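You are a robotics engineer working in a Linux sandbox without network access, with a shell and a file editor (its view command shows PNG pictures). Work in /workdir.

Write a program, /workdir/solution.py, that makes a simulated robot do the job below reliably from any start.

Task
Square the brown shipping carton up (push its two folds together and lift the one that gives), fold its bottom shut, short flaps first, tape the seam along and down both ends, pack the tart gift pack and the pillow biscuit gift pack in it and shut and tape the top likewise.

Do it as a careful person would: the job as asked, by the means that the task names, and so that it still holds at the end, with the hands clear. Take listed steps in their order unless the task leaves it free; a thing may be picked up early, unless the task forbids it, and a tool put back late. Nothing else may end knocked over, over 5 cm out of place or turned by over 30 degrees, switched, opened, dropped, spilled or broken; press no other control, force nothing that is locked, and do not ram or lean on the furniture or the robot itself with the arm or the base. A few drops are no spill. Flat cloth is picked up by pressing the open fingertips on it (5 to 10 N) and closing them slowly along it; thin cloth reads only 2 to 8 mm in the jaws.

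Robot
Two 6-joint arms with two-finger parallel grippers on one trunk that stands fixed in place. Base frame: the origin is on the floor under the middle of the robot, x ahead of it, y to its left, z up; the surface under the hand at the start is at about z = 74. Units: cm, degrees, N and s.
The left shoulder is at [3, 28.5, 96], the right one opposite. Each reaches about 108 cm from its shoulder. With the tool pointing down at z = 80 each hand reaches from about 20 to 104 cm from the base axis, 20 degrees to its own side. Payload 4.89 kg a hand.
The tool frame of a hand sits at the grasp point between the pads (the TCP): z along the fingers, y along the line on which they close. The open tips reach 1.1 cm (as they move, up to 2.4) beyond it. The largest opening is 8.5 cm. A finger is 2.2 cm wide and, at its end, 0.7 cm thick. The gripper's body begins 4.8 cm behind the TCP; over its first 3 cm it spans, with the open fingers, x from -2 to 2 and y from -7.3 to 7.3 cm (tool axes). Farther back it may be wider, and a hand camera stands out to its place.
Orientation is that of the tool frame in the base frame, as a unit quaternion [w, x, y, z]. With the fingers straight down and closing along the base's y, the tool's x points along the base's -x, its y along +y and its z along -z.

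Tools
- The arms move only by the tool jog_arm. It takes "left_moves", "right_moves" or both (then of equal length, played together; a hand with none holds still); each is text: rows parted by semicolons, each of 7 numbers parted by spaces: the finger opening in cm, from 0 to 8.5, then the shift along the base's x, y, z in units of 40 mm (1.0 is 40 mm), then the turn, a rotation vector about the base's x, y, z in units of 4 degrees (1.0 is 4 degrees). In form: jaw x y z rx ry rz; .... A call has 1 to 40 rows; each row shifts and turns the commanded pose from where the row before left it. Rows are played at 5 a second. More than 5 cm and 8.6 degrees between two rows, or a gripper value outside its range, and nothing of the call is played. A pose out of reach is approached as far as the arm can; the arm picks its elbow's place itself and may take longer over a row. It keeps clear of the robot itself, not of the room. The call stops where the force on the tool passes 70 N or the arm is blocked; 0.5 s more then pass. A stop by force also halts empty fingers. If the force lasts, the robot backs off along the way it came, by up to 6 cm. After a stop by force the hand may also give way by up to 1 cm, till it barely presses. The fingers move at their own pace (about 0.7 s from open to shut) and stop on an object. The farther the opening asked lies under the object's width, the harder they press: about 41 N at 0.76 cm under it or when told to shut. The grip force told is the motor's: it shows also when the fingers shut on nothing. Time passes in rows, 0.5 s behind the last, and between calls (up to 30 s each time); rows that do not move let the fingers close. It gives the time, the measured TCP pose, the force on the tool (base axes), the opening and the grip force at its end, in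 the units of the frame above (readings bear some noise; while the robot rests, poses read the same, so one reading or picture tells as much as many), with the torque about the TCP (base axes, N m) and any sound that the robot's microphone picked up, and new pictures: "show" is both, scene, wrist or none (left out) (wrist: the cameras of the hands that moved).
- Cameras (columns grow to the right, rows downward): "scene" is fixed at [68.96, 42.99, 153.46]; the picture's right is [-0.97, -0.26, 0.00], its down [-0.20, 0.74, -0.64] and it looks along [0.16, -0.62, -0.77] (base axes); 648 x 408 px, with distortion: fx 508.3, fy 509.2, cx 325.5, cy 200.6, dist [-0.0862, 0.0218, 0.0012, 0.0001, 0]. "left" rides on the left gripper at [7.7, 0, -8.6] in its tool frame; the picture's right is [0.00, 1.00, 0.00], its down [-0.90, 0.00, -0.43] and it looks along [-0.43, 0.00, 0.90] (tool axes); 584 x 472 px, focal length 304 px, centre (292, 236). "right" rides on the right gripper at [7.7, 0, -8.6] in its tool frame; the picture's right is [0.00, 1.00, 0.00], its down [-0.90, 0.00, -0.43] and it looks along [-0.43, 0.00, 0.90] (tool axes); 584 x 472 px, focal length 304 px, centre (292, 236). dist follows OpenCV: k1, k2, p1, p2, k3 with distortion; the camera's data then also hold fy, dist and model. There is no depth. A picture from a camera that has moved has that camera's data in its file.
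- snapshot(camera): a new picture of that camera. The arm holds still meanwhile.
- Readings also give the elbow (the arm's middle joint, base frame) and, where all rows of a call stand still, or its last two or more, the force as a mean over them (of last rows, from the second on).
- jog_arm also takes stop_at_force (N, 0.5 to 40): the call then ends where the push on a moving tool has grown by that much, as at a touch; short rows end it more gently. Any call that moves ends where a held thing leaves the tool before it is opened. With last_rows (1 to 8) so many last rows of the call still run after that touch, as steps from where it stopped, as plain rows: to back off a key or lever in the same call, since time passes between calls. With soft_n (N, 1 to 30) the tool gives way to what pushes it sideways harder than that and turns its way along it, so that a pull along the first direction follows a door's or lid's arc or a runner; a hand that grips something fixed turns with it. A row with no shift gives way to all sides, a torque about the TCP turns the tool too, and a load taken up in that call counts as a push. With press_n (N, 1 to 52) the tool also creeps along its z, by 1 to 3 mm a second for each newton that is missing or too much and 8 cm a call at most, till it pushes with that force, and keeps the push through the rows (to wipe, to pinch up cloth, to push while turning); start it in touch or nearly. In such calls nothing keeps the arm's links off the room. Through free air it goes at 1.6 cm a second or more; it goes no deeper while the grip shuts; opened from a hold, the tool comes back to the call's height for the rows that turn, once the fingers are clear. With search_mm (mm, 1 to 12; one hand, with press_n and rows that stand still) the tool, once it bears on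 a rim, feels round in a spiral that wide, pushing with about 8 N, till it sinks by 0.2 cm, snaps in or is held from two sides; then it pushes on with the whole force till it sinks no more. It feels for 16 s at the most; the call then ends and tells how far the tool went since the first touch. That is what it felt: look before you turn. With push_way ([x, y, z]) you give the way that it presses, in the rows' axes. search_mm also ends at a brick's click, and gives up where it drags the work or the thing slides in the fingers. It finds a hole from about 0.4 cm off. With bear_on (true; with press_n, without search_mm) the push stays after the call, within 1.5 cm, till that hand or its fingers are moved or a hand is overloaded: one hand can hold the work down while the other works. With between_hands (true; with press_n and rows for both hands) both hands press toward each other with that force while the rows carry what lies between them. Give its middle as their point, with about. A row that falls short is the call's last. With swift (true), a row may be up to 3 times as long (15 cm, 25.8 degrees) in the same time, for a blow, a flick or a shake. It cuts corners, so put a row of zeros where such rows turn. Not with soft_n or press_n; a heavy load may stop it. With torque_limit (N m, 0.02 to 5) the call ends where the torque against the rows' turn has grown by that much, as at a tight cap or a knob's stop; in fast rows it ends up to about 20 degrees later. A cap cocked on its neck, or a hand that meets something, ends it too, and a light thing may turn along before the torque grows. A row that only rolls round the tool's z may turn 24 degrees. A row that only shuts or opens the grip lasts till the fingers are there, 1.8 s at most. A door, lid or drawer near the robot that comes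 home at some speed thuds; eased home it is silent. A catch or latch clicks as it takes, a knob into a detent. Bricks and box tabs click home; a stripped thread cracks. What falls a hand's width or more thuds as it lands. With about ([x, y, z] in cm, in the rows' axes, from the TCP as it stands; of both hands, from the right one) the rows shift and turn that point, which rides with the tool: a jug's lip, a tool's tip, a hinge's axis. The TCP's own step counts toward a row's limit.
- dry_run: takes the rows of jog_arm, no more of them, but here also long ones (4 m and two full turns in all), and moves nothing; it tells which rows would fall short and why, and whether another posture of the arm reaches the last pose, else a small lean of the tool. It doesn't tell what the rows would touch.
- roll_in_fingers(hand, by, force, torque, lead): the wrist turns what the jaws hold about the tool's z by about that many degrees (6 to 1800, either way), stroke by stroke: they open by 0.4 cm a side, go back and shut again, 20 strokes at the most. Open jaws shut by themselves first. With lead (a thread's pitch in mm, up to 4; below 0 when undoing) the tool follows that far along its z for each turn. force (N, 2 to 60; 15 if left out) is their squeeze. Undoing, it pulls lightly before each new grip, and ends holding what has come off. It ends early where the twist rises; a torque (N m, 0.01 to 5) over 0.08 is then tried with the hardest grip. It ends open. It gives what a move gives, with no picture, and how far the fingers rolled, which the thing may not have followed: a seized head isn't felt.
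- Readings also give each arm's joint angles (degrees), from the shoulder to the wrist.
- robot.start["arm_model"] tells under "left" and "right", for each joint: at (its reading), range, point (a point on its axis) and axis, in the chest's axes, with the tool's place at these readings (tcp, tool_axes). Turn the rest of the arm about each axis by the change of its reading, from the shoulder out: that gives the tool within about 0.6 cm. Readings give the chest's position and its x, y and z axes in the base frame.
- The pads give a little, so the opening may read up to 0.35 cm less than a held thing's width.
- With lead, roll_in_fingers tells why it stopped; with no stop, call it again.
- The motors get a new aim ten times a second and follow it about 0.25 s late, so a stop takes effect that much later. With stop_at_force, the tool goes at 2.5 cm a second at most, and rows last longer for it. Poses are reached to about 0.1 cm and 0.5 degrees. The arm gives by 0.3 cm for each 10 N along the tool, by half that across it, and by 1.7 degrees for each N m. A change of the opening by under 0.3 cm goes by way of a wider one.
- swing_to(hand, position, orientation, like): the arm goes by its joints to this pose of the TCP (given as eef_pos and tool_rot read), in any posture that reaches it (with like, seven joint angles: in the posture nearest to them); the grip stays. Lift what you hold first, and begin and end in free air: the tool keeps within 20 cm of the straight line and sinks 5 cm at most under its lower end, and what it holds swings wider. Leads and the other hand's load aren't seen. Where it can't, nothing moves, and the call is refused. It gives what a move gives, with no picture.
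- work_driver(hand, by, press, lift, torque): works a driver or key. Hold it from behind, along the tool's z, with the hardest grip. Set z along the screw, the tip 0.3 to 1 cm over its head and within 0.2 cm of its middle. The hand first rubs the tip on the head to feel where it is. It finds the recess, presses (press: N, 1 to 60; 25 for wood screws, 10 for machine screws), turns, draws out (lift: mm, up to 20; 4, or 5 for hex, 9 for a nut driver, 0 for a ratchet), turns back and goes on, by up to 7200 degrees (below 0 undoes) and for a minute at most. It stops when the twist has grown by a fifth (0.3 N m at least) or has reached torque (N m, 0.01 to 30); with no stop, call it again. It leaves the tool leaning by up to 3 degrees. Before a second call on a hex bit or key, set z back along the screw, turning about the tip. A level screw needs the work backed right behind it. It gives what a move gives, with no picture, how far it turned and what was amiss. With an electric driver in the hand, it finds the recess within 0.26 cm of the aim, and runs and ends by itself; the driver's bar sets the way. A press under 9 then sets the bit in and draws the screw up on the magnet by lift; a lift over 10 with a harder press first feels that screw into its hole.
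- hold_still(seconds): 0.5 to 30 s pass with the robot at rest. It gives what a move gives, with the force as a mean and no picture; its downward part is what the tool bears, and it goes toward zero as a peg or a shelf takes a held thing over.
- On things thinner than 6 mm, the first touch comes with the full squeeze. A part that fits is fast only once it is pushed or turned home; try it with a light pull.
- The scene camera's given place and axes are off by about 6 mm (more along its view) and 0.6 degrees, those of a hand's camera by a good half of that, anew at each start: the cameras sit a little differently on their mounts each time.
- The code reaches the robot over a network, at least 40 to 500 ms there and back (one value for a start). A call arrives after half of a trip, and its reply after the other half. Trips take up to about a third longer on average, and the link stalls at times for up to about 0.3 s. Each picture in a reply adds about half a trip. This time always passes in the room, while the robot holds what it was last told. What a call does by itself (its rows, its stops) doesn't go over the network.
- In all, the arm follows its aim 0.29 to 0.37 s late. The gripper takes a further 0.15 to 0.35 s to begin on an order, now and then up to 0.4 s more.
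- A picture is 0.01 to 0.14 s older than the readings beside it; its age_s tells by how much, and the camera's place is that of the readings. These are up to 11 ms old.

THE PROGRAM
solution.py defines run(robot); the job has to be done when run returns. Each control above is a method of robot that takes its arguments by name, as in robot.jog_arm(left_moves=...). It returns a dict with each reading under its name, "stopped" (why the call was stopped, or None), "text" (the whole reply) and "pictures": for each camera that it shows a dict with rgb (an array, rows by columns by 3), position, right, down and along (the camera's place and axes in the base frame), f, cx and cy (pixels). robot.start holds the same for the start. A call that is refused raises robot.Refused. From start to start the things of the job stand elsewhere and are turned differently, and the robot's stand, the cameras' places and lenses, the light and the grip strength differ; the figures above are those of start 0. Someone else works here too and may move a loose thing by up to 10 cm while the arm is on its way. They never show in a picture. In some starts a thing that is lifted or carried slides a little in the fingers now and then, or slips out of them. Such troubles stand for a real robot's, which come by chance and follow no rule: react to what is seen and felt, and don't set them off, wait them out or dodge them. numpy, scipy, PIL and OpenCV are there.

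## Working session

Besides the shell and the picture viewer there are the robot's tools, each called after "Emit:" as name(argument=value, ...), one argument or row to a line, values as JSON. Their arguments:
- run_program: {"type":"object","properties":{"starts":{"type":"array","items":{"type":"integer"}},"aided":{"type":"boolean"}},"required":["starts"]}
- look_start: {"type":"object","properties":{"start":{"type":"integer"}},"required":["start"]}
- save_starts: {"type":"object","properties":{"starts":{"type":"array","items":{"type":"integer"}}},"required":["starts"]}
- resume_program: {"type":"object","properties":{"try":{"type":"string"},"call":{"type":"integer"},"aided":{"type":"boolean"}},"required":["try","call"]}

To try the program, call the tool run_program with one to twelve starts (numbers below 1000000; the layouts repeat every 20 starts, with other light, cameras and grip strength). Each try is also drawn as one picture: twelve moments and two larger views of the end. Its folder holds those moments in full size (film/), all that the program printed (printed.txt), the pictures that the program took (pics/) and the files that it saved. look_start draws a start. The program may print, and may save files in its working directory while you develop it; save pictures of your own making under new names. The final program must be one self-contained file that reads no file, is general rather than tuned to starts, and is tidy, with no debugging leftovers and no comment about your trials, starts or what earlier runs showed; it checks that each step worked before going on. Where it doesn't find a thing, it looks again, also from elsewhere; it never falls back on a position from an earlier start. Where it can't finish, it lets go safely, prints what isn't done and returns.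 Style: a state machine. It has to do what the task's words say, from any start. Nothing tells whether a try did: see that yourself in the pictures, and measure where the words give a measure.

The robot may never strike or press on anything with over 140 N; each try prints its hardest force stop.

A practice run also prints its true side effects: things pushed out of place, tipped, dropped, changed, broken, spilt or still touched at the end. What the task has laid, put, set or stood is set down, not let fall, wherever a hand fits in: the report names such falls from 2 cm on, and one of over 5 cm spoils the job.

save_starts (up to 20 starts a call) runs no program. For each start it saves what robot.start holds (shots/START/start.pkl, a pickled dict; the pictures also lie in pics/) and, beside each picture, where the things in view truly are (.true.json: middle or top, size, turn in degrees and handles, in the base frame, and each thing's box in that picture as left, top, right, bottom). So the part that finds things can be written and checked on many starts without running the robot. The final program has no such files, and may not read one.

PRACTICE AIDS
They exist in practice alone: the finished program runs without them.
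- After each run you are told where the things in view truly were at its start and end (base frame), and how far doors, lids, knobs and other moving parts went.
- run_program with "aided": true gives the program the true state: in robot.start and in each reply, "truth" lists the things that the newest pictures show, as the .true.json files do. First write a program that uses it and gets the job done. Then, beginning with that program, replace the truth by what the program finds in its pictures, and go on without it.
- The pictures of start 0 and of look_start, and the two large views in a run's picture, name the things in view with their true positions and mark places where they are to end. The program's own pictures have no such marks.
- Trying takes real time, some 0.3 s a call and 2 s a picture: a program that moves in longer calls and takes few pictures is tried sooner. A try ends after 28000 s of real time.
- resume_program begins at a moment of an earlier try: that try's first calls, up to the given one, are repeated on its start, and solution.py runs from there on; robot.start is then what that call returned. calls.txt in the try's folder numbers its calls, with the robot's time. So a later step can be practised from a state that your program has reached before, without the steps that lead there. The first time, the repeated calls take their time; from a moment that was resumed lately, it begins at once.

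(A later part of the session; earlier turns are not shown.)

```bash
cd /workdir/dev; sed -n 1,420p src/50_job.py
```

```text
# ---------------------------------------------------------------- the job

PACKS = ("tart", "pillow")
SHUTTING = ("shutting and taping the bottom", "shutting and taping the top")
STEPS = ("squaring the carton up", SHUTTING[0], *("packing the %s pack" % name for name in PACKS), SHUTTING[1])
MOST_VISITS = {"survey": 2, "look": 40, "recover": 12, "take gun": 7, "give up": 2}
IMPOSSIBLE = 500
PACK_GRIP = 0.7         # depth of the grip under the top of a pack
HOLD_AT, HOLD_LEAN, HOLD_JAW = -5.5, 26, 4.6    # the left hand on the long flaps: place along the seam, lean, opening


def viewpoint(target, toward, degrees, distance, aside=12):
    """The tool pose from which a hand's camera sees a point, some degrees aside of its own fingers."""
    orientation = lean(toward, degrees, toward)
    eye = vec(*target) - distance * place(orientation, [-sin(aside), 0, cos(aside)])
    return shift(eye) @ orientation @ shift(-7.7, 0, 8.6)


OVERVIEWS = (
    {"left": viewpoint((76, -2, TABLE), vec(-0.3, 1, 0), 20, 55), "right": viewpoint((76, -36, TABLE), -X, 15, 55)},
    {"left": viewpoint((70, 6, TABLE), vec(-1, 0.3, 0), 10, 58), "right": viewpoint((68, -34, TABLE), vec(-1, -0.5, 0), 8, 58)},
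    {"left": viewpoint((88, -8, TABLE), vec(-1, 0.7, 0), 28, 55), "right": viewpoint((88, -30, TABLE), -X, 28, 55)},
)


class Job:
    """The state machine: each state is a method that does one step and names the next state."""

    def __init__(self, robot):
        self.rig = Rig(robot)
        self.eyes = Eyes(self.rig)
        self.table = None       # the table's near right corner
        self.leaflet = np.zeros((0, 3))     # points on the leaflet that stands on the table
        self.gun = None
        self.gun_home = None
        self.roller = None
        self.carton = None
        self.packs = {}         # those that are still to be packed
        self.flaps_held = False     # the left hand is astride the seam
        self.held = None        # the pack on its way into the carton, in the left hand's frame
        self.end = 0            # the end of the carton that is being shut: 0 bottom, 1 top
        self.done = set()

    # ------------------------------------------------------------ looking

    def seek(self, name, sights, find, height=0.0, jaw=8.5):
        """Looks for a thing from the given viewpoints, then for a wider stretch of the table from others."""
        for count, goals in enumerate((sights, *OVERVIEWS)):
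            self.rig.travel({hand: goals[hand] for hand in sights}, height=height, jaw=jaw)
            found = find(self.eyes.look(sights), 36 if count else 12)
            if found is not None:
                return found
        raise Trouble("the %s was not found" % name)

    def survey(self):
        """Finds the table and the things on it."""
        eyes = self.eyes
        table = leaflet = gun = carton = None
        packs = dict.fromkeys(PACKS)
        for goals in OVERVIEWS:
            self.rig.travel(goals, height=108, jaw=8.5)
            views = eyes.look()
            table = eyes.table(views) if table is None else table
            if table is None:
                continue
            middle = table @ shift(26, 41, 0)
            leaflet = eyes.leaflet(views, table) if leaflet is None else leaflet
            gun = eyes.gun(views, middle @ shift(GUN_HEIGHT * Z - GUN_MIDDLE), 36) if gun is None else gun
            carton = carton or eyes.carton(views, lying(*middle[:2, 3], -90, 2), 0, 28)
            packs = {n: packs[n] or eyes.pack(views, Pack(n, middle @ shift(0, 0, PACK[2] / 2)), 40) for n in PACKS}
            if gun is not None and carton and all(packs.values()):
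                self.table, self.gun, self.carton, self.packs = table[:2, 3], gun, carton, packs
                self.gun_home = swung(gun, GUN_MIDDLE)
                if leaflet is not None:
                    self.leaflet = place(leaflet, LEAFLET_POINTS)
                return "look"
        raise Trouble("not all the things of the job were found")

    def look(self):
        """Sees what shape the carton has by now, and picks the step that follows from it."""
        self.find_carton()
        carton = self.carton
        bottom_up, flaps = carton.pose[2, 2], carton.flaps[self.end]
        if self.end == 0 and carton.angle < 15:
            return "open" if np.all(np.abs(self.way_to_lay()) < [1.5, 0.9, 3]) else "lay out"
        if self.end == 0 and bottom_up < 0.7:
            return "stand"
        self.done.add("squaring the carton up")
        if self.end == 1 and bottom_up > -0.7:
            return "turn over"
        if self.end == 1 and self.packs:
            return "take pack" if flaps[2:].mean() < -12 else "spread"
        if flaps[2:].max() > 30:
            return "fold long" if self.at_work_place(1.5, 3) else "move over"
        if flaps[:2].min() > 50:
            return "fold long"
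        return "fold short" if self.at_work_place(4.5, 36) else "align"

    def find_carton(self):
        guess = self.carton
        tall = guess.angle > 15
        sights = {"left": viewpoint(guess.pose[:3, 3], vec(-0.3, 1, 0), 35 if tall else 25, 44),
                  "right": viewpoint(guess.pose[:3, 3], vec(-1, -0.9, 0), 30 if tall else 20, 44)}
        self.carton = self.seek("carton", sights, lambda views, reach: self.eyes.carton(views, guess, self.end, reach),
                                height=guess.boards()[..., 2].max() + 6)

    def see_carton(self, guess):
        """Finds the carton from where the hands are."""
        self.carton = guess
        seen = self.eyes.carton(self.eyes.look(), guess, self.end, 4)
        if seen is None:
            raise Moved("the carton is not where it should be")
        self.carton = seen

    def glance(self, hands=HANDS):
        """Makes sure from close by that the carton is still where it was seen."""
        seen, fit = self.eyes.fit_carton(self.eyes.look(hands), self.carton)
        d, w = between(self.carton.pose, seen.pose)
        if fit.support < 0.45 or np.linalg.norm(d[:2]) > 1.2 or np.linalg.norm(w) > 6:
            raise Moved("the carton is no longer where it was seen")

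    def awkwardness(self, hand, grip, thing):
        """A cost that grows as a grip nears the arm's stops, the wall or other things; IMPOSSIBLE where it meets them."""
        arm = self.rig.arms[hand]
        shapes = [self.carton.boards()] + [pack.shape() for pack in self.packs.values() if pack is not thing]
        obstacles = np.vstack([edge_points(np.concatenate(shapes))[:, :, ::4].reshape(-1, 3), self.leaflet])
        gap = np.linalg.norm(place(grip, HAND_POINTS)[:, None] - obstacles, axis=2).min()
        spare = arm.spare(shift(0, 0, 7) @ grip)
        wall = arm.rightmost(grip) - self.table[1]
        return (20 * max(0, 4.5 - gap) + 5 * max(0, 10 - spare) + 20 * max(0, 2 - wall)
                + IMPOSSIBLE * (min(gap - 2, spare, wall) < 0))

    # ------------------------------------------------------------ squaring the carton up

    def flat_frame(self):
        return level(*self.carton.pose[:2, 3], TABLE, heading(self.carton.pose))

    def way_to_lay(self):
        """The shift and turn to where both folds of the flat carton are free, the one that gives to the right."""
        return vec(*(self.table + [6.4, 44.3] - self.carton.pose[:2, 3]), wrap(-90 - heading(self.carton.pose)))

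    def lay_out(self):
        """Slides the flat carton toward its place under the fingertips."""
        rig = self.rig
        now, way = vec(*self.carton.pose[:2, 3], heading(self.carton.pose)), self.way_to_lay()
        way[2] = np.clip(way[2], -48, 48)
        spots = {h: place(turn(Z, -now[2] - way[2] / 2), [-1.5, 7.5 * SIDE[h], 0]) for h in HANDS}
        leans = {"left": lean(vec(-0.75, 0.66, 0), 30, -X), "right": lean(vec(-0.5, -1, 0), 5, -X)}

        def hands(at, depth):
            frame = level(at[0], at[1], TABLE, at[2])
            return {h: tip(place(frame, spots[h]) + depth[h] * Z, leans[h], 0) for h in HANDS}

        above = hands(now, {"left": 2.7, "right": 2.4})
        rig.travel(above, height=TABLE + 14, jaw=0)
        self.glance()
        for hand in HANDS:
            if not rig.touch(hand, shift(0, 0, -2.6) @ above[hand]):
                raise Trouble("the flat carton was not felt under the fingers")
        zero = hands(now, dict.fromkeys(HANDS, 0))
        depth = {h: rig.aim[h][2, 3] - zero[h][2, 3] - 0.45 for h in HANDS}
        rig.go(**hands(now, depth), rest=2)
        rig.go(**each([hands(at, depth) for at in self.clear_slide(now, way)]), step=1.0, rest=2)
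        rig.go(**raised(rig.aim, 6))
        self.carton = lying(*(now + way), self.carton.angle)
        return "look"

    def clear_slide(self, now, way):
        """The order of shifting and turning that keeps the flat carton farthest from the other things."""
        things = [(place(self.gun, [-10.2, 6.05, 0]), 5.8)] + [(place(self.gun, [x, 3.1, 0]), 1.7) for x in (-28, -22)]
        things += [(place(pack.pose, [x, 0, 0]), 2.8) for pack in self.packs.values() for x in (-4, 0, 4)]
        things += [(point, 2.0) for point in self.leaflet if point[2] < TABLE + 1]
        parts = steps(0, 1, 0.125)
        ways = [[now + way * t for t in steps(0, 1, 0.05)]]
        for order in itertools.permutations(np.diag(way)):
            ways.append([now + sum(order[:i]) + order[i] * t for i in range(3) for t in parts])

        def crowding(poses):
            worst = 0.0
            for x, y, yaw in poses:
                frame = inverse(level(x, y, 0, yaw))
                for point, radius in things:
                    gap = np.linalg.norm(np.maximum(np.abs(place(frame, point)[:2]) - [17.2, 12.2], 0))
                    worst = max(worst, radius - gap)
            return round(worst, 1)

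        return min(ways, key=crowding)

    def open(self):
        """Pushes the two folds together and lifts the right one till the walls stand square."""
        rig = self.rig
        flat = self.flat_frame()
        across, jaw, fold = flat[:3, 0], 5.0, (LONG + SHORT) / 2

        def left(x, degrees=0.0):
            point = place(flat, [x, 0, 0.15 + 2 * FINGER * sin(degrees)])
            return tip(point, lean(-across, degrees, -across), jaw, x=-FINGER)

        def right(x, z=0.84):
            return tip(place(flat, [x, 0, z]), lean(across, 18, across), jaw, x=-FINGER)

        beside = {"left": left(-fold - 1.1), "right": right(fold + 1.3)}
        rig.travel(raised(beside, 7), height=TABLE + 16, jaw=jaw)
        rig.go(**raised(beside, 3), step=1.5)
        self.glance()
        rig.go(**raised(beside, 1.5), step=1.5)
        if rig.move(**beside, step=0.4, stop_at_force=4):
            raise Trouble("a finger met something beside the folds")
        rig.go(left=left(-fold), step=0.5)
        if not rig.touch("right", right(fold - 2), force=5, step=0.15):
            raise Trouble("the folds were not felt")
        met = (place(rig.aim["right"], [-FINGER, 0, tip_reach(jaw)]) - flat[:3, 3]) @ across
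        if abs(met - fold) > 0.7:
            raise Trouble("the folds were not where they were seen")
        rig.move(left=left(-fold), right=[right(met - 0.5), right(met - 0.6, 2.4), right(met - 1.2, 2.5)],
                 step=0.3, rest=3)

        carry = vec(max(71.0, self.table[0] + 6.4), self.table[1] + 44.3, TABLE) - flat[:3, 3]

        def pinch(angle, carried):
            degrees = np.interp(angle, [45, 80], [0, 26])
            height = 0.15 + 2 * FINGER * sin(degrees)
            out = BOARD * sin(angle) if height < 0.6 else (BOARD - (height - BOARD) * cos(angle)) / sin(angle)
            squeeze = np.interp(angle, [8, 25, 45, 90], [1.1, 0.7, 0.4, 0.25])
            x = met - SHORT * (1 - cos(angle)) - squeeze * cos(angle / 2)
            z = BOARD + SHORT * sin(angle) - 0.8 * squeeze * sin(angle / 2)
            return {"left": shift(carry * carried) @ left(-fold - out, degrees), "right": shift(carry * carried) @ right(x, z)}

        rig.move(**each([pinch(a, 0) for a in steps(9, 24, 3)]), rest=2)
        if rig.force("left") @ across < -30:
            raise Trouble("the folds did not give")
        rig.follow(each([pinch(a, 0) for a in steps(24, 45, 3)] + [pinch(45, t) for t in steps(0, 1, 0.1)]))
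        rig.follow(each([pinch(a, 1) for a in steps(45, 90, 3)]), rest=20)
        rig.follow(each([pinch(a, 1) for a in steps(90, 45, 3)]))
        rig.move(left=shift(Z - 1.5 * across) @ rig.aim["left"], right=shift(2.5 * across) @ rig.aim["right"],
                 jaw=jaw + 0.6, step=0.5)
        self.carton = lying(*place(shift(carry) @ flat, [-SHORT / 2 * (1 - cos(45)), 0, 0])[:2], heading(flat), 45)
        return "look"

    @staticmethod
    def flap_grips(carton, bends=(22, 0)):
        """The hands on the two short bottom flaps, each bent by some degrees toward the left wall's side."""
        grips = {}
        for index, (hand, along, slant) in enumerate((("left", 1.0, 40), ("right", -2.0, 36))):
            wall = carton.wall(index) @ turn(Z, -90 * SIDE[hand])
            grips[hand] = (wall @ shift(0, along, SHORT_HINGE) @ turn(Y, -bends[index]) @ shift(0, 0, FLAP - 1.3)
                           @ facing(-Z * cos(slant) - Y * sin(slant), -Y))
        return grips

    def stand(self):
        """Takes the tube by its short bottom flaps, creases it square and stands it bottom up."""
        rig, carton = self.rig, self.carton
        grips = self.flap_grips(carton)
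        astride = {"left": shift(-1.8 * carton.wall(0)[:3, 1]) @ grips["left"], "right": grips["right"]}
        rig.travel({h: astride[h] @ shift(0, 0, -5.5) for h in HANDS}, height=TABLE + 22, jaw=4.6)
        self.glance()
        rig.go(**astride, step=1.5)
        rig.grip(["right"], 0)
        rig.go(left=grips["left"], step=0.6)
        rig.grip(["left"], 0)
        self.check_flap_grips()

        held = lying(carton.pose[0, 3], self.table[1] + 50.8, -90, 90).resting(2).pose
        self.carry([Carton(blend(carton.pose, held, t), carton.angle + (90 - carton.angle) * t).resting(2 * t ** 0.5)
                    for t in steps(0, 1, 0.1)])
        self.carry([Carton(held, a) for a in steps(90, 136, 5)], rest=35)
        self.carry([Carton(held, a) for a in steps(136, 90, 5)])

        stood = self.carton = Carton(self.near_place(-29)).resting()
        rig.go(**each([self.flap_grips(Carton(blend(held, stood.pose, t)).resting(2 - t), (22 + 8 * t, 25 * t))
                       for t in steps(0, 1, 0.05)]))
        self.check_flap_grips()
        rig.go(**self.flap_grips(stood, (30, 25)), step=0.4)
        grips = self.flap_grips(stood, (15, 12))
        rig.go(**grips, rest=2)
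        rig.grip(["right"], 4)
        rig.go(right=[grips["right"] @ shift(0, 0, -5), shift(0, -12, 8) @ grips["right"] @ shift(0, 0, -5)])
        rig.go(left=self.flap_grips(stood, (-6, 0))["left"], swing=4)
        rig.grip(["left"], 4)
        rig.go(left=rig.aim["left"] @ shift(0, 0, -8))
        return "look"

    def work_place(self, height=0.0):
        """Where the carton is taped: turned the more, the harder its far end is to reach with the gun."""
        x, y = max(66.0, self.table[0] + 9.4), self.table[1] + 51.3
        return level(x, y, height, -27 - 0.6 * (x - 66) + 0.4 * (y + 8))

    def near_place(self, yaw):
        """Where the carton is stood up and packed."""
        return level(max(66.0, self.table[0] + 6.4), self.table[1] + 51.3, 0, yaw)

    def carry(self, cartons, rest=0):
        self.rig.go(**each([self.flap_grips(c) for c in cartons]), rest=rest)
        self.check_flap_grips()

    def check_flap_grips(self):
        if not all(0.15 < self.rig.width(h) < 0.9 for h in HANDS):
            raise Trouble("a short flap is not in the fingers")

    # ------------------------------------------------------------ shutting an end

    def at_work_place(self, distance, degrees):
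        d, w = between(self.carton.footing(), self.work_place(self.carton.pose[2, 3]))
        return np.linalg.norm(d) < distance and abs(w[2]) < degrees

    def align(self):
        """Brings a standing carton to the work place."""
        self.draw_into_place()
        self.rig.grip(["left"], 4)
        self.rig.go(left=self.rig.aim["left"] @ shift(0, 0, -7), jaw=4.6)
        return "look"

    def draw_into_place(self):
        """The left hand pinches the left long flap and slides the carton to where the tape gun reaches both ends."""
        rig, carton = self.rig, self.carton
        frame = carton.footing()
        goal = self.work_place(frame[2, 3])
        index = max((2, 3), key=lambda i: carton.wall(i)[:3, 1] @ frame[:3, 1])

        def grip(at, bent):
            hinge = at @ shift(HOLD_AT, (SHORT + BOARD) / 2, LONG_HINGE)
            return hinge @ turn(X, bent) @ tip((FLAP - 2.9) * Z, lean(-X, HOLD_LEAN, -X), 0, x=FINGER)

        first = grip(frame, carton.flaps[self.end, index])
        rig.travel({"left": first @ shift(0, 0, -5)}, height=frame[2, 3] + LONG_HINGE + FLAP + 5, jaw=HOLD_JAW)
        self.glance(["left"])
        rig.go(left=first, step=1.5)
        rig.grip(["left"], 0)
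        if not 0.15 < rig.width("left") < 0.9:
            raise Trouble("the long flap is not in the fingers")
        aim = goal
        for _ in range(3):
            rig.go(left=[grip(blend(frame, aim, t), 0) for t in np.linspace(0, 1, 6)], step=1.0, swing=4, rest=2)
            guess = carton.posed(goal @ inverse(carton.footing()) @ carton.pose)
            guess.flaps[self.end, index] = 0
            self.see_carton(guess)
            if self.at_work_place(1.2, 2.5):
                return
            d, w = between(self.carton.footing(), goal)
            frame, aim = aim, shift(d * min(1, 2 / np.linalg.norm(d))) @ aim @ turn(Z, np.clip(w[2], -8, 8))

    def fold_short(self):
        """Folds both short flaps in, well beyond level, till they stay down."""
        rig = self.rig
        frame = self.carton.footing() @ shift(0, 0, SHORT_HINGE)

        def hands(angle):
            poses = {}
            for hand, sign, degrees, camera in (("left", -1, 21, -X), ("right", 1, 4, X - 0.3 * Y)):
                point = vec(sign * (LONG / 2 - 5.3 * sin(angle) + BOARD * cos(angle)), sign * 1.2,
                            5.3 * cos(angle) + BOARD * sin(angle))
                edge = FINGER * np.clip((angle - 90 - degrees) / 10, -1, 1)
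                poses[hand] = frame @ tip(point, turn(X, 8 * sign) @ lean(sign * X, degrees, camera), 0, x=edge)
            return poses

        deepest = (145, 138)[self.end]
        rig.travel(raised(hands(-22), 5), height=frame[2, 3] + FLAP + 6, jaw=0)
        self.glance()
        rig.go(**hands(-22))
        rig.go(**each([hands(a) for a in steps(-22, deepest, 6)]), rest=3)
        rig.wait(20)
        rig.go(**each([hands(a) for a in steps(deepest, 115, 8)]))
        rig.go(**raised(rig.aim, 14))
        self.carton.flaps[self.end, :2] = 85
        return "look"

    def fold_long(self):
        """Folds the long flaps down, one hand always holding; the left ends up astride the seam."""
        rig = self.rig
        pinched = self.carton.flaps[self.end, 2:].max() <= 30
        if pinched:
            self.draw_into_place()
        frame = self.carton.footing() @ shift(0, 0, LONG_HINGE)

        def on_flap(sign, angle, radius, x):
            return vec(x, sign * ((SHORT + BOARD) / 2 - radius * sin(angle) + BOARD / 2 * cos(angle)),
                       radius * cos(angle) + BOARD / 2 * sin(angle))

        def left(angle):
            point = on_flap(1, angle, np.interp(angle, [20, 70], [5.8, 4.5]), HOLD_AT)
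            return frame @ tip(point, lean(-X, HOLD_LEAN, -X), HOLD_JAW, x=FINGER, y=HOLD_JAW / 2)

        def right(angle):
            point = on_flap(-1, angle, np.interp(angle, [0, 55], [5.5, 4.0]), 1.5)
            return frame @ tip(point, lean(-Y, 35, -Y), 0, x=FINGER * np.clip((angle - 55) / 10, -1, 1))

        first = min(self.carton.flaps[self.end, 2:].min(), 50) - 14
        rig.travel({"right": right(first)}, height=frame[2, 3] + FLAP + 8, jaw=0)
        rig.follow({"right": [right(a) for a in steps(first, 101, 5)]}, rest=2)
        if pinched:
            first = 0
            rig.grip(["left"], HOLD_JAW)
        else:
            rig.travel({"left": left(first)}, height=frame[2, 3] + FLAP + 8, jaw=HOLD_JAW)
        rig.follow({"left": [left(a) for a in (first, *steps(first, 96, 5))]}, step=1.0, rest=3)
        rig.follow({"right": [rig.aim["right"] @ shift(0, 0, -4), shift(0, -8, 12) @ rig.aim["right"]]}, rest=2)
        self.carton.flaps[self.end] = 90
        rig.travel({"right": viewpoint(self.carton.pose[:3, 3], vec(-0.3, -1, 0), 25, 40)}, jaw=8.5)
        self.see_carton(self.carton)
        if self.carton.flaps[self.end, 2:].min() < 68:
            raise Trouble("a long flap is not down")
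        self.flaps_held = True
        return "take gun"

    # ------------------------------------------------------------ taping

    def take_gun(self):
        rig = self.rig
        sight = viewpoint(place(self.gun, GUN_MIDDLE), vec(-1, 0.6, 0), 12, 36)
        self.gun = self.seek("tape gun", {"right": sight}, lambda views, reach: self.eyes.gun(views, self.gun, reach),
                             height=rig.aim["right"][2, 3], jaw=7)
        grip = swung(self.gun, GUN_GRIP[:3, 3]) @ GUN_GRIP
        if abs(wrap(heading(self.gun) - heading(self.gun_home))) > 30 or self.awkwardness("right", grip, None) >= IMPOSSIBLE:
            return "straighten gun"
        self.grip_handle(grip)
        rig.holds["right"] = "tape gun"
        self.roller = Roller(rig, self.carton)
        rig.go(right=[shift(0, 0, 1) @ grip, shift(3, 2, 5) @ grip], step=0.6, rest=2)
        return "aim roller" if rig.torque("right")[1] > 0.7 * GUN_TORQUE else "put gun back"
```

```bash
cd /workdir/dev; sed -n 420,740p src/50_job.py
```

```text
    def grip_handle(self, grip):
        rig = self.rig
        rig.travel({"right": shift(0, 0, 7) @ grip})
        seen = self.eyes.gun(self.eyes.look(["right"]), self.gun, 0)
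        if seen is None or np.linalg.norm((seen - self.gun) @ GUN_GRIP[:, 3]) > 1.2:
            raise Moved("the tape gun is no longer where it was seen")
        rig.go(right=grip, step=0.5, stop_at_force=10)
        rig.grip(["right"], 0, rest=8)
        if not 1.8 < rig.width("right") < 3.1:
            raise Trouble("the tape gun's handle is not in the fingers")

    def straighten_gun(self):
        """Slides a gun that lies awkwardly back to its place, and turns it there."""
        rig = self.rig
        back = shift(place(self.gun_home, GUN_MIDDLE) - place(self.gun, GUN_MIDDLE))
        swing = wrap(heading(self.gun_home) - heading(self.gun))
        way = [self.gun] + [back @ self.gun @ shift(GUN_MIDDLE) @ turn(Z, swing * t) @ shift(-GUN_MIDDLE)
                            for t in np.linspace(0, 1, 7)]

        def grips(flip, slant, tilt):
            grip = shift(GUN_GRIP[:3, 3] + 0.05 * abs(tilt) * Z) @ turn(X, tilt) @ turn(Y, slant) @ turn(Z, flip) @ facing(-Z, X)
            return [gun @ grip for gun in way]

        def cost(choice):
            poses = grips(*choice)
            rolls = [rig.arms["right"].solve(pose)[0][-1] for pose in poses]
            return (abs(choice[1]) + 2 * abs(choice[2]) + IMPOSSIBLE * (np.abs(np.diff(rolls)).max() > 180)
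                    + max(self.awkwardness("right", pose, None) for pose in poses))

        choice = min(itertools.product((0, 180), (0, -25, 25), (0, -20, 20)), key=cost)
        if cost(choice) >= IMPOSSIBLE:
            raise Trouble("the tape gun lies out of reach")
        poses = grips(*choice)
        self.grip_handle(poses[0])
        rig.go(right=[shift(0, 0, 0.3) @ pose for pose in poses], step=1.0, swing=5, stop_at_force=20)
        rig.grip(["right"], 5)
        rig.go(right=shift(0, 0, 10) @ rig.aim["right"], step=1.5)
        self.gun = self.gun_home
        return "take gun"

    def aim_roller(self):
        """Holds the roller over the seam, where the left camera sees how the gun sits in the fingers.

        A gun that has turned in them is put back, to be taken anew.
        """
        rig, roller = self.rig, self.roller
        rig.follow({"right": rig.way("right", roller.hand(6, 11, 0), 0)}, step=2.0, swing=6)
        for _ in range(3):
            rig.go(right=roller.hand(4, 3.2, 0), step=2.0, rest=4)
            guess = rig.pose("right") @ inverse(roller.grip)
            seen = self.eyes.held_gun(*self.eyes.look(["left"]), guess)
            if seen is None:
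                break
            roller.grip = inverse(seen) @ rig.pose("right")
            if np.linalg.norm(between(GUN_GRIP, roller.grip)[1]) > 7:
                break
            if np.linalg.norm((seen - guess)[:3, 3]) < 0.8:
                return "tape far end"
        return "put gun back"

    def tape_far_end(self):
        """Starts the strip on the far wall and rolls it up over the edge."""
        rig, roller = self.rig, self.roller
        roller.off[0] = 0.8
        roller.hover([(END + 0.6, 2.8, 0), (END + 0.8, -1, -10), (END + 0.3, -TAPE_END, FAR_TILT)], step=1.5, rest=4)
        roller.weight = rig.force("right")
        rig.heard = ""
        for z in (-TAPE_END, -3, -1.1):
            roller.roll([(END, z, FAR_TILT)], -WALL_PUSH * X)
        if "rip" not in rig.heard:
            raise Trouble("no tape was heard to come off the roll")
        edge = roller.roll_off([(END, z, FAR_TILT) for z in np.arange(-0.3, 4, 0.45)], -WALL_PUSH * X)
        roller.off[2] += edge[1] - 0.8
        roller.hover([(END - 0.6, 1.7, FAR_TILT + 8), (9.9, 1.9, -10)], step=0.5)
        roller.roll([(9.9, ROLLER, -10)], -SEAM_PUSH * Z)
        return "tape seam"

    def tape_seam(self):
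        """Rolls the strip along the seam; once it holds the flaps, the left hand makes way."""
        rig, roller = self.rig, self.roller
        roller.along_seam(9.9, 7.5, 5, 2.5)
        aside = roller.frame @ tip(vec(-2, 6.15, 0), lean(Y - 0.25 * X, 35, Y - 0.25 * X), HOLD_JAW, x=FINGER)
        lifted = shift(0, 0, 2.5) @ rig.aim["left"]
        self.flaps_held = False
        rig.go(left=[lifted, shift(roller.frame[:3, :3] @ vec(-2, 7, 1)) @ lifted, shift(0, 0, 2) @ aside])
        rig.go(left=shift(0, 0, -0.55) @ aside, step=0.5, rest=2)
        roller.along_seam(2.5, -1, -4, -6.5, -9)
        return "tape near end"

    def tape_near_end(self):
        """Rolls the strip over the near edge and down the wall, and cuts it."""
        rig, roller = self.rig, self.roller
        edge = roller.roll_off([(x, ROLLER, NEAR_TILT) for x in np.arange(-10, -15, -0.5)], -SEAM_PUSH * Z)
        roller.off[0] += edge[0] + 11.45
        roller.hover([(-END - 0.6, 0.5, NEAR_TILT), (-END - 0.6, -1.6, NEAR_TILT)], step=0.5)
        for z in (-1.6, -3.2, -TAPE_END):
            roller.roll([(-END, z, NEAR_TILT)], WALL_PUSH * X)
        roller.hover([(-END - 0.4, -TAPE_END, 55), (-END - 0.4, -TAPE_END, 30)], swing=3)
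        roller.hover([(-END - 4, -TAPE_END, 30), (-END - 9, -2, 30)], step=1.0)
        rig.go(left=shift(0, 0, 4) @ rig.aim["left"], jaw=6, step=1.0)
        rig.travel({"left": viewpoint(self.carton.pose[:3, 3], vec(-0.3, 1, 0), 35, 44)})
        return "put gun back"

    def put_gun_back(self):
        rig = self.rig
        self.gun = self.gun_home
        grip = self.gun @ GUN_GRIP
        if rig.aim["right"][2, 3] > TABLE + 14:
            over_carton = self.roller.hand(6, 11, 0)
            rig.travel({"right": over_carton}, height=over_carton[2, 3] - 3)
        rig.follow({"right": rig.way("right", shift(0, 0, 8) @ grip, 0)}, step=2.0, swing=6)
        if not rig.touch("right", shift(0, 0, -2) @ grip):
            raise Trouble("the table was not felt under the tape gun")
        rig.holds["right"] = None
        if rig.aim["right"][2, 3] > grip[2, 3] + 1.2:       # only its nose is down; a loose grip lets it turn level
            rig.grip(["right"], rig.width("right") - 0.2)
            rig.touch("right", shift(0, 0, -2) @ grip, force=6)
        rig.grip(["right"], 7)
        rig.go(right=shift(0, 0, 10) @ rig.aim["right"], step=1.5)
        return "take gun" if self.flaps_held else "check seam"

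    def check_seam(self):
        """Looks whether the tape lies along the whole seam and down both ends."""
        self.find_carton()
        if abs(self.carton.pose[2, 2]) < 0.7 or self.carton.flaps[self.end, 2:].min() < 68:
            raise Trouble("the flaps did not stay shut")
        frame = self.carton.footing() @ shift(0, 0, 3)
        self.rig.travel({"left": viewpoint(place(frame, [-6, 0, 0]), frame[:3, :3] @ vec(-1, 0.45, 0), 30, 30),
                         "right": viewpoint(place(frame, [LONG / 2, 0, 0]), frame[:3, :3] @ vec(1, -0.6, 0), 8, 24, aside=44)},
                        height=frame[2, 3] + 12)
        bare = [name for name, shown in self.eyes.tape_shown(self.eyes.look(), self.carton).items() if shown < 0.04]
        if bare:
            raise Trouble("no tape shows on the " + " and the ".join(bare))
        self.done.add(SHUTTING[self.end])
        self.carton.flaps[self.end] = 90
        if self.end == 1:
            return "finish"
        self.end = 1
        return "look"

    # ------------------------------------------------------------ turning over and packing

    def turn_over(self):
        """Rolls the carton over by a quarter."""
        return self.carry_clamped(self.near_place(-6) @ turn(Y, 90))

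    def move_over(self):
        """Brings a carton whose long flaps are folded already back to the work place."""
        return self.carry_clamped(self.work_place())

    def carry_clamped(self, goal):
        """Clamps the long walls between the hands and carries the carton's level frame to a goal."""
        rig, carton = self.rig, self.carton
        axis = carton.pose[:3, 1] * np.sign(carton.pose[1, 1])
        yaw = np.degrees(np.arctan2(-axis[0], axis[1]))
        bottom = carton.pose[:3, 2]
        start = level(*(carton.pose[:3, 3] + bottom * (1.0 if bottom[2] > 0.7 else -2.0)), yaw)
        inside = inverse(start) @ carton.pose

        def hands(frame, half):
            return {h: frame @ turn(Y, -57) @ tip(SIDE[h] * half * Y, lean(SIDE[h] * Y, degrees, SIDE[h] * Y), 6, x=-FINGER)
                    for h, degrees in zip(HANDS, (48, 30))}

        wall = SHORT / 2 + BOARD
        rig.travel(hands(start, wall + 2.5), height=carton.boards()[..., 2].max() + 5, jaw=6)
        self.glance()
        rig.go(**hands(start, wall + 0.8), step=1.0)
        if not rig.move(**hands(start, wall - 1.0), step=0.2, stop_at_force=4):
            raise Trouble("the carton was not felt between the hands")
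        half = np.mean([SIDE[h] * place(inverse(start) @ rig.aim[h], [-FINGER, 0, tip_reach(6)])[1] for h in HANDS])
        rig.go(**hands(start, half - 0.45), rest=3)

        way = [carton.posed(blend(carton.pose, goal @ inside, t)).resting(min(1, 10 * t)) for t in steps(0, 1, 0.05)]
        rig.follow(each([hands(c.pose @ inverse(inside), half - 0.45) for c in way]), rest=2)
        self.carton = way[-1].resting()
        last = self.carton.pose @ inverse(inside)
        rig.move(**hands(last, half - 0.45), step=0.3, rest=2)
        rig.move(**hands(last, wall + 2.5), jaw=6.6, step=0.5)
        return "look"

    def spread(self):
        """Bends the long top flaps outward, to let the hand and its camera in."""
        rig = self.rig
        frame = self.carton.footing() @ shift(0, 0, LONG_HINGE)

        def hands(angle):
            point = vec(0, SHORT / 2 + 5.6 * sin(angle), 5.6 * cos(angle))
            return {h: frame @ tip(point * [1, SIDE[h], 1], lean(SIDE[h] * Y, degrees, SIDE[h] * Y), 0, x=FINGER)
                    for h, degrees in zip(HANDS, (20, 10))}

        rig.travel(raised(hands(-16), 5), height=frame[2, 3] + FLAP + 6, jaw=0)
        self.glance()
        rig.go(**hands(-16))
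        rig.go(**each([hands(a) for a in steps(-16, 55, 6)]), rest=10)
        rig.go(**each([hands(a) for a in steps(55, 10, 8)]))
        self.carton.flaps[1, 2:] = -27
        return "look"

    def pack_grip(self, pack):
        """The left hand's grip on a pack that leaves the most room to the joints and to the other things."""
        def grip(flip, yaw, tilt):
            return pack.pose @ shift(0, 0, pack.size[2] / 2 - PACK_GRIP) @ turn(Z, flip + yaw) @ turn(X, tilt) @ lean(-X, 12, X)

        def cost(choice):
            return abs(choice[1]) + abs(choice[2]) + self.awkwardness("left", grip(*choice), pack)

        return grip(*min(itertools.product((0, 180), (0, -12, 12), (0, -10, 10, -20, 20)), key=cost))

    def take_pack(self):
        rig = self.rig
        name, guess = next(iter(self.packs.items()))
        toward = unit((rig.arms["left"].points[0] - guess.pose[:3, 3]) * [1, 1, 0])
        pack = self.packs[name] = self.seek(name + " pack", {"left": viewpoint(guess.pose[:3, 3], toward, 22, 32)},
                                            lambda views, reach: self.eyes.pack(views, guess, reach), height=TABLE + 24)
        grip = self.pack_grip(pack)
        rig.travel({"left": shift(0, 0, 7) @ grip}, height=TABLE + 20)
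        seen = self.eyes.pack(self.eyes.look(["left"]), pack, 0)
        if seen is None or np.linalg.norm((seen.pose - pack.pose)[:3, 3]) > 0.8:
            self.packs[name] = seen or pack
            raise Moved("the %s pack is no longer where it was seen" % name)
        rig.go(left=grip, step=0.5, stop_at_force=8)
        rig.grip(["left"], pack.size[1] - 1.4, rest=8)
        if abs(rig.width("left") - pack.size[1]) > 0.7:
            raise Trouble("the %s pack is not in the fingers" % name)
        rig.holds["left"] = name + " pack"
        self.held = Pack(name, inverse(rig.pose("left")) @ pack.pose, pack.size)
        rig.go(left=shift(0, 0, 5) @ grip, step=0.6, rest=2)
        return "put pack"

    def put_pack(self):
        """Sets the held pack crosswise on the carton's floor: the first at the far end, the second beside it."""
        rig, held = self.rig, self.held
        offset, tilt = (5.0, 20) if len(self.packs) == len(PACKS) else (-2.4, 0)
        usual = inverse(shift(0, 0, held.size[2] / 2 - PACK_GRIP) @ lean(-X, 12, X))

        def laid():
            frame = self.carton.footing()
            height = TABLE + 2 * BOARD + held.size[2] / 2 * cos(tilt) + held.size[1] / 2 * sin(tilt)
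            return level(*place(frame, [offset, 0, 0])[:2], height, heading(frame)) @ turn(Y, -tilt) @ turn(Z, -90)

        above = rig.arms["left"].within_reach(shift(16 * Z - 0.6 * offset * self.carton.footing()[:3, 0]) @ laid() @ inverse(usual))
        rig.follow({"left": rig.way("left", above, TABLE + 24)}, step=2.0, swing=6)
        self.see_carton(self.carton)
        guess = Pack(held.name, rig.pose("left") @ usual, held.size)
        seen = self.eyes.held_pack(*self.eyes.look(["left"]), guess) or guess
        goal = laid() @ inverse(seen.pose) @ rig.pose("left")
        rig.touch("left", [shift(0, 0, 11) @ goal, shift(0, 0, -1.5) @ goal], force=4, step=0.4)
        if rig.aim["left"][2, 3] > goal[2, 3] + 2.0:
            raise Trouble("the %s pack met something above the carton's floor" % held.name)
        rig.holds["left"] = None
        rig.grip(["left"], held.size[1] + 1.0)
        rig.go(left=[rig.aim["left"] @ shift(0, 0, -4), shift(0, 0, 3) @ above], step=1.0)
        return "check pack"

    def check_pack(self):
        """Looks into the carton for the pack that was carried last."""
        name, self.held = self.held.name, None
        self.rig.travel({"left": viewpoint(self.carton.pose[:3, 3], vec(-0.6, 1, 0), 12, 32)}, height=TABLE + 26)
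        if self.eyes.in_carton(self.eyes.look(["left"]), name, self.carton) < 4:
            raise Trouble("the %s pack does not show in the carton" % name)
        del self.packs[name]
        self.done.add("packing the %s pack" % name)
        return "look"

    # ------------------------------------------------------------ after a step has failed

    def recover(self):
        """Draws the hands back; what they carry is put in its place first."""
        rig = self.rig
        self.flaps_held = False
        if rig.holds["left"]:
            rig.move(left=shift(0, 0, max(0, TABLE + 24 - rig.aim["left"][2, 3])) @ rig.aim["left"], step=1.0)
            return "put pack"
        self.draw_back([hand for hand in HANDS if not rig.holds[hand]])
        if rig.holds["right"]:
            return "put gun back"
        return "check pack" if self.held else "look" if self.carton else "survey"

    def draw_back(self, hands):
        rig = self.rig
        for hand in hands:
            rig.grip([hand], min(8.5, max(4.0, rig.width(hand) + 0.8)))
        for hand in hands:
            if rig.aim[hand][2, 3] < TABLE + 26:
                back = rig.aim[hand] @ shift(0, 0, -6)
                rig.move(**{hand: [back, shift(0, 0, 4) @ back]}, step=1.0)

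    def give_up(self):
        """Sets down whatever the hands still carry and takes them clear."""
        rig = self.rig
        for hand in HANDS:
            if rig.holds[hand]:
                home = self.gun_home @ self.roller.grip if hand == "right" else self.packs[self.held.name].pose @ inverse(self.held.pose)
                rig.holds[hand] = None
                rig.move(**{hand: rig.way(hand, shift(0, 0, 5) @ home, TABLE + 30)})
                rig.touch(hand, shift(0, 0, TABLE - rig.aim[hand][2, 3]) @ rig.aim[hand])
                rig.grip([hand], 7)
        self.draw_back(HANDS)
        return "finish"

    def finish(self):
        missing = [step for step in STEPS if step not in self.done]
        print("Not done: " + ", ".join(missing) if missing else "The carton is packed and taped shut.")


def run(robot):
    job = Job(robot)
    visits = collections.Counter()
    state = "survey"
    while state:
        visits[state, job.end] += 1
        if visits[state, job.end] > MOST_VISITS.get(state, 7):
            state = "finish" if visits["give up", job.end] > 1 else "give up"
            continue
        try:
            state = getattr(job, state.replace(" ", "_"))()
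        except Trouble as trouble:
            print("%s: %s" % (state, trouble))
            state = state if state == "give up" else "recover"
```

```bash
cd /workdir/dev; cat src/30_carton.py src/45_roller.py src/40_eyes.py
```

```text
# ---------------------------------------------------------------- the things' shapes

CORNERS = np.array(list(itertools.product((-1, 1), repeat=3)), float)


class Carton:
    """Four walls and eight flaps.

    The frame sits in the middle of the tube: x along the long walls, z toward the bottom end.
    angle is that between the walls (2 flat, 90 square). flaps[end][wall] is how far a flap is
    folded in; end 0 is the bottom, walls 0 and 1 are the short ones, 2 and 3 the long ones.
    """

    def __init__(self, pose, angle=90.0, flaps=None):
        self.pose = pose
        self.angle = angle
        self.flaps = np.zeros((2, 4)) if flaps is None else np.array(flaps, float)

    def wall(self, index):
        """A wall's frame in the middle of its board: x along it, y outward, z toward the bottom."""
        along = vec(cos(self.angle), sin(self.angle), 0) * SHORT / 2
        middle = (-X * LONG / 2, X * LONG / 2, -along, along)[index]
        yaw = (self.angle, self.angle + 180, 180, 0)[index]
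        return self.pose @ shift(middle) @ turn(Z, yaw) @ shift(0, BOARD / 2, 0)

    def boards(self):
        """The eight corners of each wall and flap, as an array of 12 x 8 x 3."""
        boards = []
        for index in range(4):
            frame = self.wall(index)
            width, hinge = (SHORT, SHORT_HINGE) if index < 2 else (LONG, LONG_HINGE)
            boards.append(place(frame, CORNERS * [width / 2, BOARD / 2, hinge]))
            for end, sign in enumerate((1, -1)):
                flap = frame @ shift(0, 0, sign * hinge) @ turn(X, sign * self.flaps[end, index])
                boards.append(place(flap @ shift(0, 0, sign * FLAP / 2), CORNERS * [width / 2 - 0.2, BOARD / 2, FLAP / 2]))
        return np.array(boards)

    def posed(self, pose):
        return Carton(pose, self.angle, self.flaps)

    def resting(self, gap=0.0):
        """The same carton, moved up or down till it is that far above the table."""
        return self.posed(shift(0, 0, TABLE + gap - self.boards()[..., 2].min()) @ self.pose)

    def varied(self, values):
        """The carton shifted and turned on the table, with other angles of its walls and flaps."""
        pose = level(*(self.pose[:3, 3] + [values[0], values[1], 0]), values[2]) @ shift(-self.pose[:3, 3]) @ self.pose
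        return Carton(pose, self.angle + values[3], self.flaps + values[4:].reshape(2, 4)).resting()

    def doubt(self):
        """How far each value of varied may be off: flaps that stand free are the least sure."""
        if self.angle < 10:
            return vec(3, 3, 10, *np.full(9, 0.01))
        ups = self.pose[2, 2] * vec(1, -1)
        flaps = np.where(ups[:, None] > 0.7, 12, np.where(self.flaps > 80, 0.01, 2))
        return vec(3, 3, 10, 2 if abs(ups[0]) > 0.7 else 8, *flaps.ravel())

    def footing(self):
        """A level frame in the middle of a standing carton, x along the seam and away from the robot."""
        return level(*self.pose[:3, 3], wrap(heading(self.pose), 180))

    def other_shapes(self, end):
        """The shapes that a carton in this place can have while an end is being shut."""
        x, y = self.pose[:2, 3]
        across = self.pose[:3, 1]
        frame = self.footing() if abs(across[2]) > 0.7 else level(x, y, 0, wrap(np.degrees(np.arctan2(-across[0], across[1])), 180))
        folds = [(a, b, 0, 0) for a in (0, 85) for b in (0, 85)] + [(88, 88, a, b) for a in (50, 90) for b in (50, 90)]
        if end == 0:
            return ([lying(x, y, -90, angle) for angle in (2, 45, 85)]
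                    + [Carton(frame, 88, [flaps, np.zeros(4)]).resting() for flaps in folds])
        folds += [(a, a, -27, -27) for a in (0, 85)]
        return ([Carton(frame @ turn(Y, by), 90, [np.full(4, 90), np.zeros(4)]).resting() for by in (0, 90, -90)]
                + [Carton(frame @ turn(Y, 180), 90, [np.full(4, 90), flaps]).resting() for flaps in folds])


def lying(x, y, yaw, angle):
    """A carton that lies on a long wall; yaw is the direction of the fold that gives."""
    return Carton(level(x, y, 0, yaw) @ turn(X, 90), angle).resting()


class Pack:
    """A gift pack; the frame sits in its middle, x along it."""

    def __init__(self, name, pose, size=PACK):
        self.name, self.pose, self.size = name, pose, size

    def shape(self, pose=None):
        return place(self.pose if pose is None else pose, CORNERS[None] * self.size / 2)

    def rolled(self):
        """The same pack lying on its other side."""
        size = self.size[[0, 2, 1]]
        return Pack(self.name, shift(0, 0, (size[2] - self.size[2]) / 2) @ self.pose, size)


def disc(x, y, radius, half):
    """A round slab about the z axis, made of crossing solids."""
    return [place(level(x, y, 0, yaw), CORNERS * [radius * cos(7.5), radius * sin(15), half]) for yaw in range(0, 180, 30)]


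# The tape gun's frame: the origin in the roller, x along the handle toward the roller, y toward the roll.
GUN_SHAPE = np.array([CORNERS * [6.55, 1.08, 1.0] + [-22.9, 3.18, 0], CORNERS * [6.55, 0.65, 1.45] + [-22.9, 3.18, 0],
                      *disc(-10.05, 5.95, 5.27, 2.4)])
GUN_MIDDLE = vec(-13.95, 4.9, 0)
GUN_HEIGHT = 2.9
GUN_TORQUE = 0.33       # N m about the grip, while it is held level
GUN_GRIP = shift(-20.3, 3.1, 0) @ facing(X - Z, -X - Z)

# The table's frame is at its near right corner, the leaflet's in the middle of its foot.
TABLE_SHAPE = np.array([(CORNERS + [1, 1, 0]) * [34, 41, 0.01]])
LEAFLET_SHAPE = np.array([place(turn(Y, 27), (CORNERS + Z) * [0.1, 21, 15.4])])
LEAFLET_POINTS = place(turn(Y, 27), [(0, y, z) for y in range(-21, 22, 2) for z in range(0, 31, 2)])


# ---------------------------------------------------------------- guiding the tape gun

GUN_UPRIGHT = facing(-Y, -Z)
GUN_HEADING = -8
END = LONG / 2 + BOARD + ROLLER     # where the roller is on an end wall
FAR_TILT, NEAR_TILT = -30, 66       # the handle's tilt toward the robot at the two ends
WALL_PUSH, SEAM_PUSH = 5.6, 7.5     # N


def swung(gun, about):
    """The lying gun, turned a little about one of its points so that the arm that holds it clears the wall."""
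    return gun @ shift(about) @ turn(Z, np.clip(GUN_HEADING - heading(gun), -10, 0)) @ shift(-about)


class Roller:
    """Rolls the held tape gun over the carton by feel.

    A spot is (x, z, tilt): the roller's place along the seam and above it, and the handle's tilt.
    """

    def __init__(self, rig, carton):
        self.rig = rig
        self.frame = carton.footing() @ shift(0, 0, LONG_HINGE + BOARD / 2)
        self.grip = GUN_GRIP
        self.off = np.zeros(3)      # by how much the faces were felt elsewhere than they were seen
        self.weight = np.zeros(3)

    def hand(self, x, z, tilt):
        return self.frame @ shift(vec(x, 0, z) + self.off) @ turn(Y, -tilt) @ GUN_UPRIGHT @ self.grip

    def pressing(self, spot, push):
        """The hand aimed as far beyond a spot as the arm gives under a push."""
        pose = self.hand(*spot)
        force = self.frame[:3, :3] @ push
        lever = (pose @ inverse(self.grip))[:3, 3] - pose[:3, 3]
        return shift(0.03 * force + 3.6e-4 * np.cross(np.cross(lever, force), lever)) @ pose

    def hover(self, spots, **options):
        self.rig.go(right=[self.hand(*spot) for spot in spots], **options)

    def press(self, spots, push):
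        """Rolls through spots; tells how much of the push is felt at the last."""
        rig = self.rig
        rig.go(right=[self.pressing(spot, push) for spot in spots], step=0.5, swing=3, rest=3)
        felt = (self.weight - rig.force("right")) @ self.frame[:3, :3]
        return felt @ unit(push)

    def roll(self, spots, push):
        """Rolls through spots and corrects the aim till the push is felt at the last."""
        way, force = unit(push), np.linalg.norm(push)
        give = np.linalg.norm(self.pressing(spots[-1], way)[:3, 3] - self.hand(*spots[-1])[:3, 3])
        for _ in range(10):
            felt = self.press(spots, push)
            spots = spots[-1:]
            self.off += way * 0.7 * give * (force - felt)
            if felt > 0.8 * force:
                return
        raise Trouble("the roller does not meet the carton")

    def roll_off(self, spots, push):
        """Rolls on till the roller runs over an edge; gives the spot where it did."""
        for spot in spots:
            if self.press([spot], push) < 1.5:
                return spot
        raise Trouble("the carton's edge was not felt")

    def along_seam(self, *stops):
        for first, last in zip(stops, stops[1:]):
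            self.roll([(x, ROLLER, np.interp(-x, [-9, 1, 9], [-10, 0, NEAR_TILT])) for x in steps(first, last, 0.5)],
                      -SEAM_PUSH * Z)


# ---------------------------------------------------------------- finding the things

def grid(xs, ys, zs):
    """All points with these coordinates, as rows and columns; one of the three is a single number."""
    return np.squeeze(np.stack(np.meshgrid(xs, ys, zs, indexing="ij"), -1))


def fit_rigid(views, colour, shape, pose, known):
    """A thing that lies on the table near a pose: its fitted pose and the fit."""
    middle = place(pose, shape.mean((0, 1)))

    def moved(values):
        return level(*(middle + [*values[:2], 0]), values[2]) @ shift(-middle) @ pose

    fit = Fit(views, colour, lambda values: place(moved(values), shape), vec(3, 3, 10), known)
    return moved(fit.values), fit


def slot_depth(views, carton):
    """How dark the slots between the upper flaps of a flat carton are where they should be."""
    points = place(carton.pose, grid(np.arange(-1.5, 1.6, 0.15) + (SHORT - LONG) / 2, 0.5, [-11, -9, -7, 7, 9, 11]))
    profiles = [np.log(view.colours(points).sum(2) + 6).mean(1) for view in views if view.shows(points) > 0.99]
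    return sum(np.median(profile) - profile.min() for profile in profiles)


class Eyes:
    """Takes pictures with the hands' cameras and learns their colour casts and mounts as it goes.

    The finders give None for what they do not find within reach (cm) and swing (degrees) of a guess.
    """

    def __init__(self, rig):
        self.rig = rig
        self.casts = dict.fromkeys(HANDS, np.zeros(2))
        self.mounts = np.zeros(12)
        self.known = np.eye(12)

    def look(self, hands=HANDS):
        return [self.view(hand, self.rig.robot.snapshot(camera=hand)["pictures"][hand]) for hand in hands]

    def view(self, hand, picture):
        rgb = np.asarray(picture["rgb"], np.float32)
        colours = chroma(rgb)[rgb.max(2) > 60]
        green = colours[np.linalg.norm(colours - TABLE_CHROMA - self.casts[hand], axis=1) < 0.12]
        if len(green) > 15000:
            self.casts[hand] = np.median(green, axis=0) - TABLE_CHROMA
        hands = np.concatenate([hand_shape(self.rig.pose(h), self.rig.width(h)) for h in HANDS])
        return View(picture, hand, hands, self.casts[hand], self.mounts.reshape(2, 6)[HANDS.index(hand)])

    def find(self, views, colour, shape, guess, reach, swing):
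        """The best pose for a shape and how well the views support it."""
        start = search(views, colour, place(guess, shape), reach, swing) @ guess if reach else guess
        pose, fit = fit_rigid(views, colour, shape, start, self.known)
        return pose, fit.support * (fit.length > 100)

    def table(self, views):
        pose, support = self.find(views, "table", TABLE_SHAPE, level(55, -66, TABLE, 0), 24, 0)
        return pose if support > 0.35 else None

    def leaflet(self, views, table):
        pose, support = self.find(views, "paper", LEAFLET_SHAPE, table @ shift(42, 44, 0), 16, 0)
        return pose if support > 0.4 else None

    def gun(self, views, guess, reach):
        pose, support = self.find(views, "gun", GUN_SHAPE, guess, reach, 180)
        return pose if support > (0.55 if reach else 0.35) else None

    def pack(self, views, guess, reach):
        found = []
        for pack, bonus in ((guess, 0.12), (guess.rolled(), 0.0)):
            pose, support = self.find(views, pack.name, pack.shape(np.eye(4)), pack.pose, reach, 90)
            found += [(support + bonus, Pack(pack.name, pose, pack.size))] * int(support > 0.5)
        return max(found, key=lambda pair: pair[0])[1] if found else None

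    def fit_carton(self, views, guess):
        fit = Fit(views, "carton", lambda values: guess.varied(values).boards(), guess.doubt(), self.known)
        values = fit.values.copy()
        values[4:] *= np.abs(values[4:]) > 18       # a flap counts as bent only where that is plain
        return guess.varied(values), fit

    def carton(self, views, guess, end, reach):
        """The carton in the guessed shape, or in another if that covers its colour better."""
        def covers(carton):
            return overlap(views, "carton", [carton.boards()])[0]

        def sought(carton):
            return carton.posed(search(views, "carton", carton.boards(), reach, 90, against=0.6) @ carton.pose)

        def best(found):
            return max(found, key=lambda pair: covers(pair[0]) * (1.015 if pair is found[0] else 1))

        carton, fit = self.fit_carton(views, guess)
        if fit.support < 0.72:
            carton, fit = best([self.fit_carton(views, sought(guess)), (carton, fit)])
        others = carton.other_shapes(end)
        others = [sought(other) for other in others] if fit.support < 0.72 else [o for o in others if covers(o) > covers(carton)]
        carton, fit = best([(carton, fit)] + [self.fit_carton(views, other) for other in others])
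        if fit.support < 0.62 or fit.length < 300:
            return None
        if fit.support > 0.8:
            self.mounts += fit.mounts
            self.known += 0.5 * (fit.known - self.known)
        if carton.angle > 15:
            return carton
        turned = lying(*carton.pose[:2, 3], heading(carton.pose) + 180, carton.angle)
        return max(carton, turned, key=lambda flat: slot_depth(views, flat))

    def held_gun(self, view, guess):
        """The gun's pose, from where the tape on its roller shows across the seam and up."""
        ups, sides = np.arange(-5, 5.01, 0.1), np.arange(-8, 8.01, 0.1)
        marks = colour_marks(view.colours(place(guess, grid(-ups, 0, sides))), view.cast)["tape"]
        marks = ndimage.grey_closing(marks, (11, 1))        # fills the glint on the roller
        stencil = np.where((np.abs(sides[45:-45]) < TAPE_WIDTH / 2) & (ups[25:60, None] > -ROLLER), 1, -1)
        match = cv2.matchTemplate(marks.astype(np.float32), stencil.astype(np.float32), cv2.TM_CCORR) / stencil.size
        row, column = np.unravel_index(match.argmax(), match.shape)
        if match.max() < 0.25:
            return None
        pivot = GUN_GRIP[:3, 3]
        swing = np.degrees(np.arcsin((sides[column] + 3.5) / pivot[0]))
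        return guess @ shift(pivot) @ turn(Y, swing) @ shift(-pivot - (ups[row] + 2.5) * X)

    def held_pack(self, view, guess):
        """The pack as it sits between the fingers by now."""
        def pose(values):
            return guess.pose @ shift(values[0], 0, values[1]) @ turn(Y, values[2]) @ turn(Z, values[3])

        fit = Fit([view], guess.name, lambda values: guess.shape(pose(values)), vec(1, 0.3, 3, 3), self.known,
                  reaches=(50, 40, 30, 20, 14, 9, 6, 5, 5))
        return Pack(guess.name, pose(fit.values), guess.size) if fit.support > 0.35 else None

    @staticmethod
    def in_carton(views, name, carton):
        """How many square cm of a pack's colour show through the open top."""
        points = place(carton.footing(), grid(np.arange(-9, 9.1, 0.25), np.arange(-6, 6.1, 0.25), SHORT_HINGE))
        return max((view.sample(view.marks[name], view.pixels(points)) > 0.5).sum() for view in views) / 16

    @staticmethod
    def tape_shown(views, carton):
        """How far the colour differs from that of the card beside it, where the tape is weakest on each face."""
        frame = carton.footing() @ shift(0, 0, LONG_HINGE + BOARD / 2)
        across, wall, down = vec(-5, -4, -0.7, 0.7, 4, 5), LONG / 2 + BOARD, [-1.5, -2.5, -3.5]
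        faces = {"far end": (X, grid(wall, across, down)), "near end": (-X, grid(-wall, across, down)),
                 "seam": (Z, grid(np.arange(-9, 10), across, 0).swapaxes(0, 1))}
        shown = {}
        for name, (normal, points) in faces.items():
            points = place(frame, points)
            view = max(views, key=lambda v: unit(v.camera[:3, 3] - points[0, 0]) @ frame[:3, :3] @ normal * v.shows(points))
            colours = np.log(view.colours(points) + 6)
            warmth = colours[..., 0] - colours[..., 2]
            shown[name] = np.abs(warmth[2:4] - np.median(warmth[[0, 1, 4, 5]], axis=0)).min()
        return shown
```

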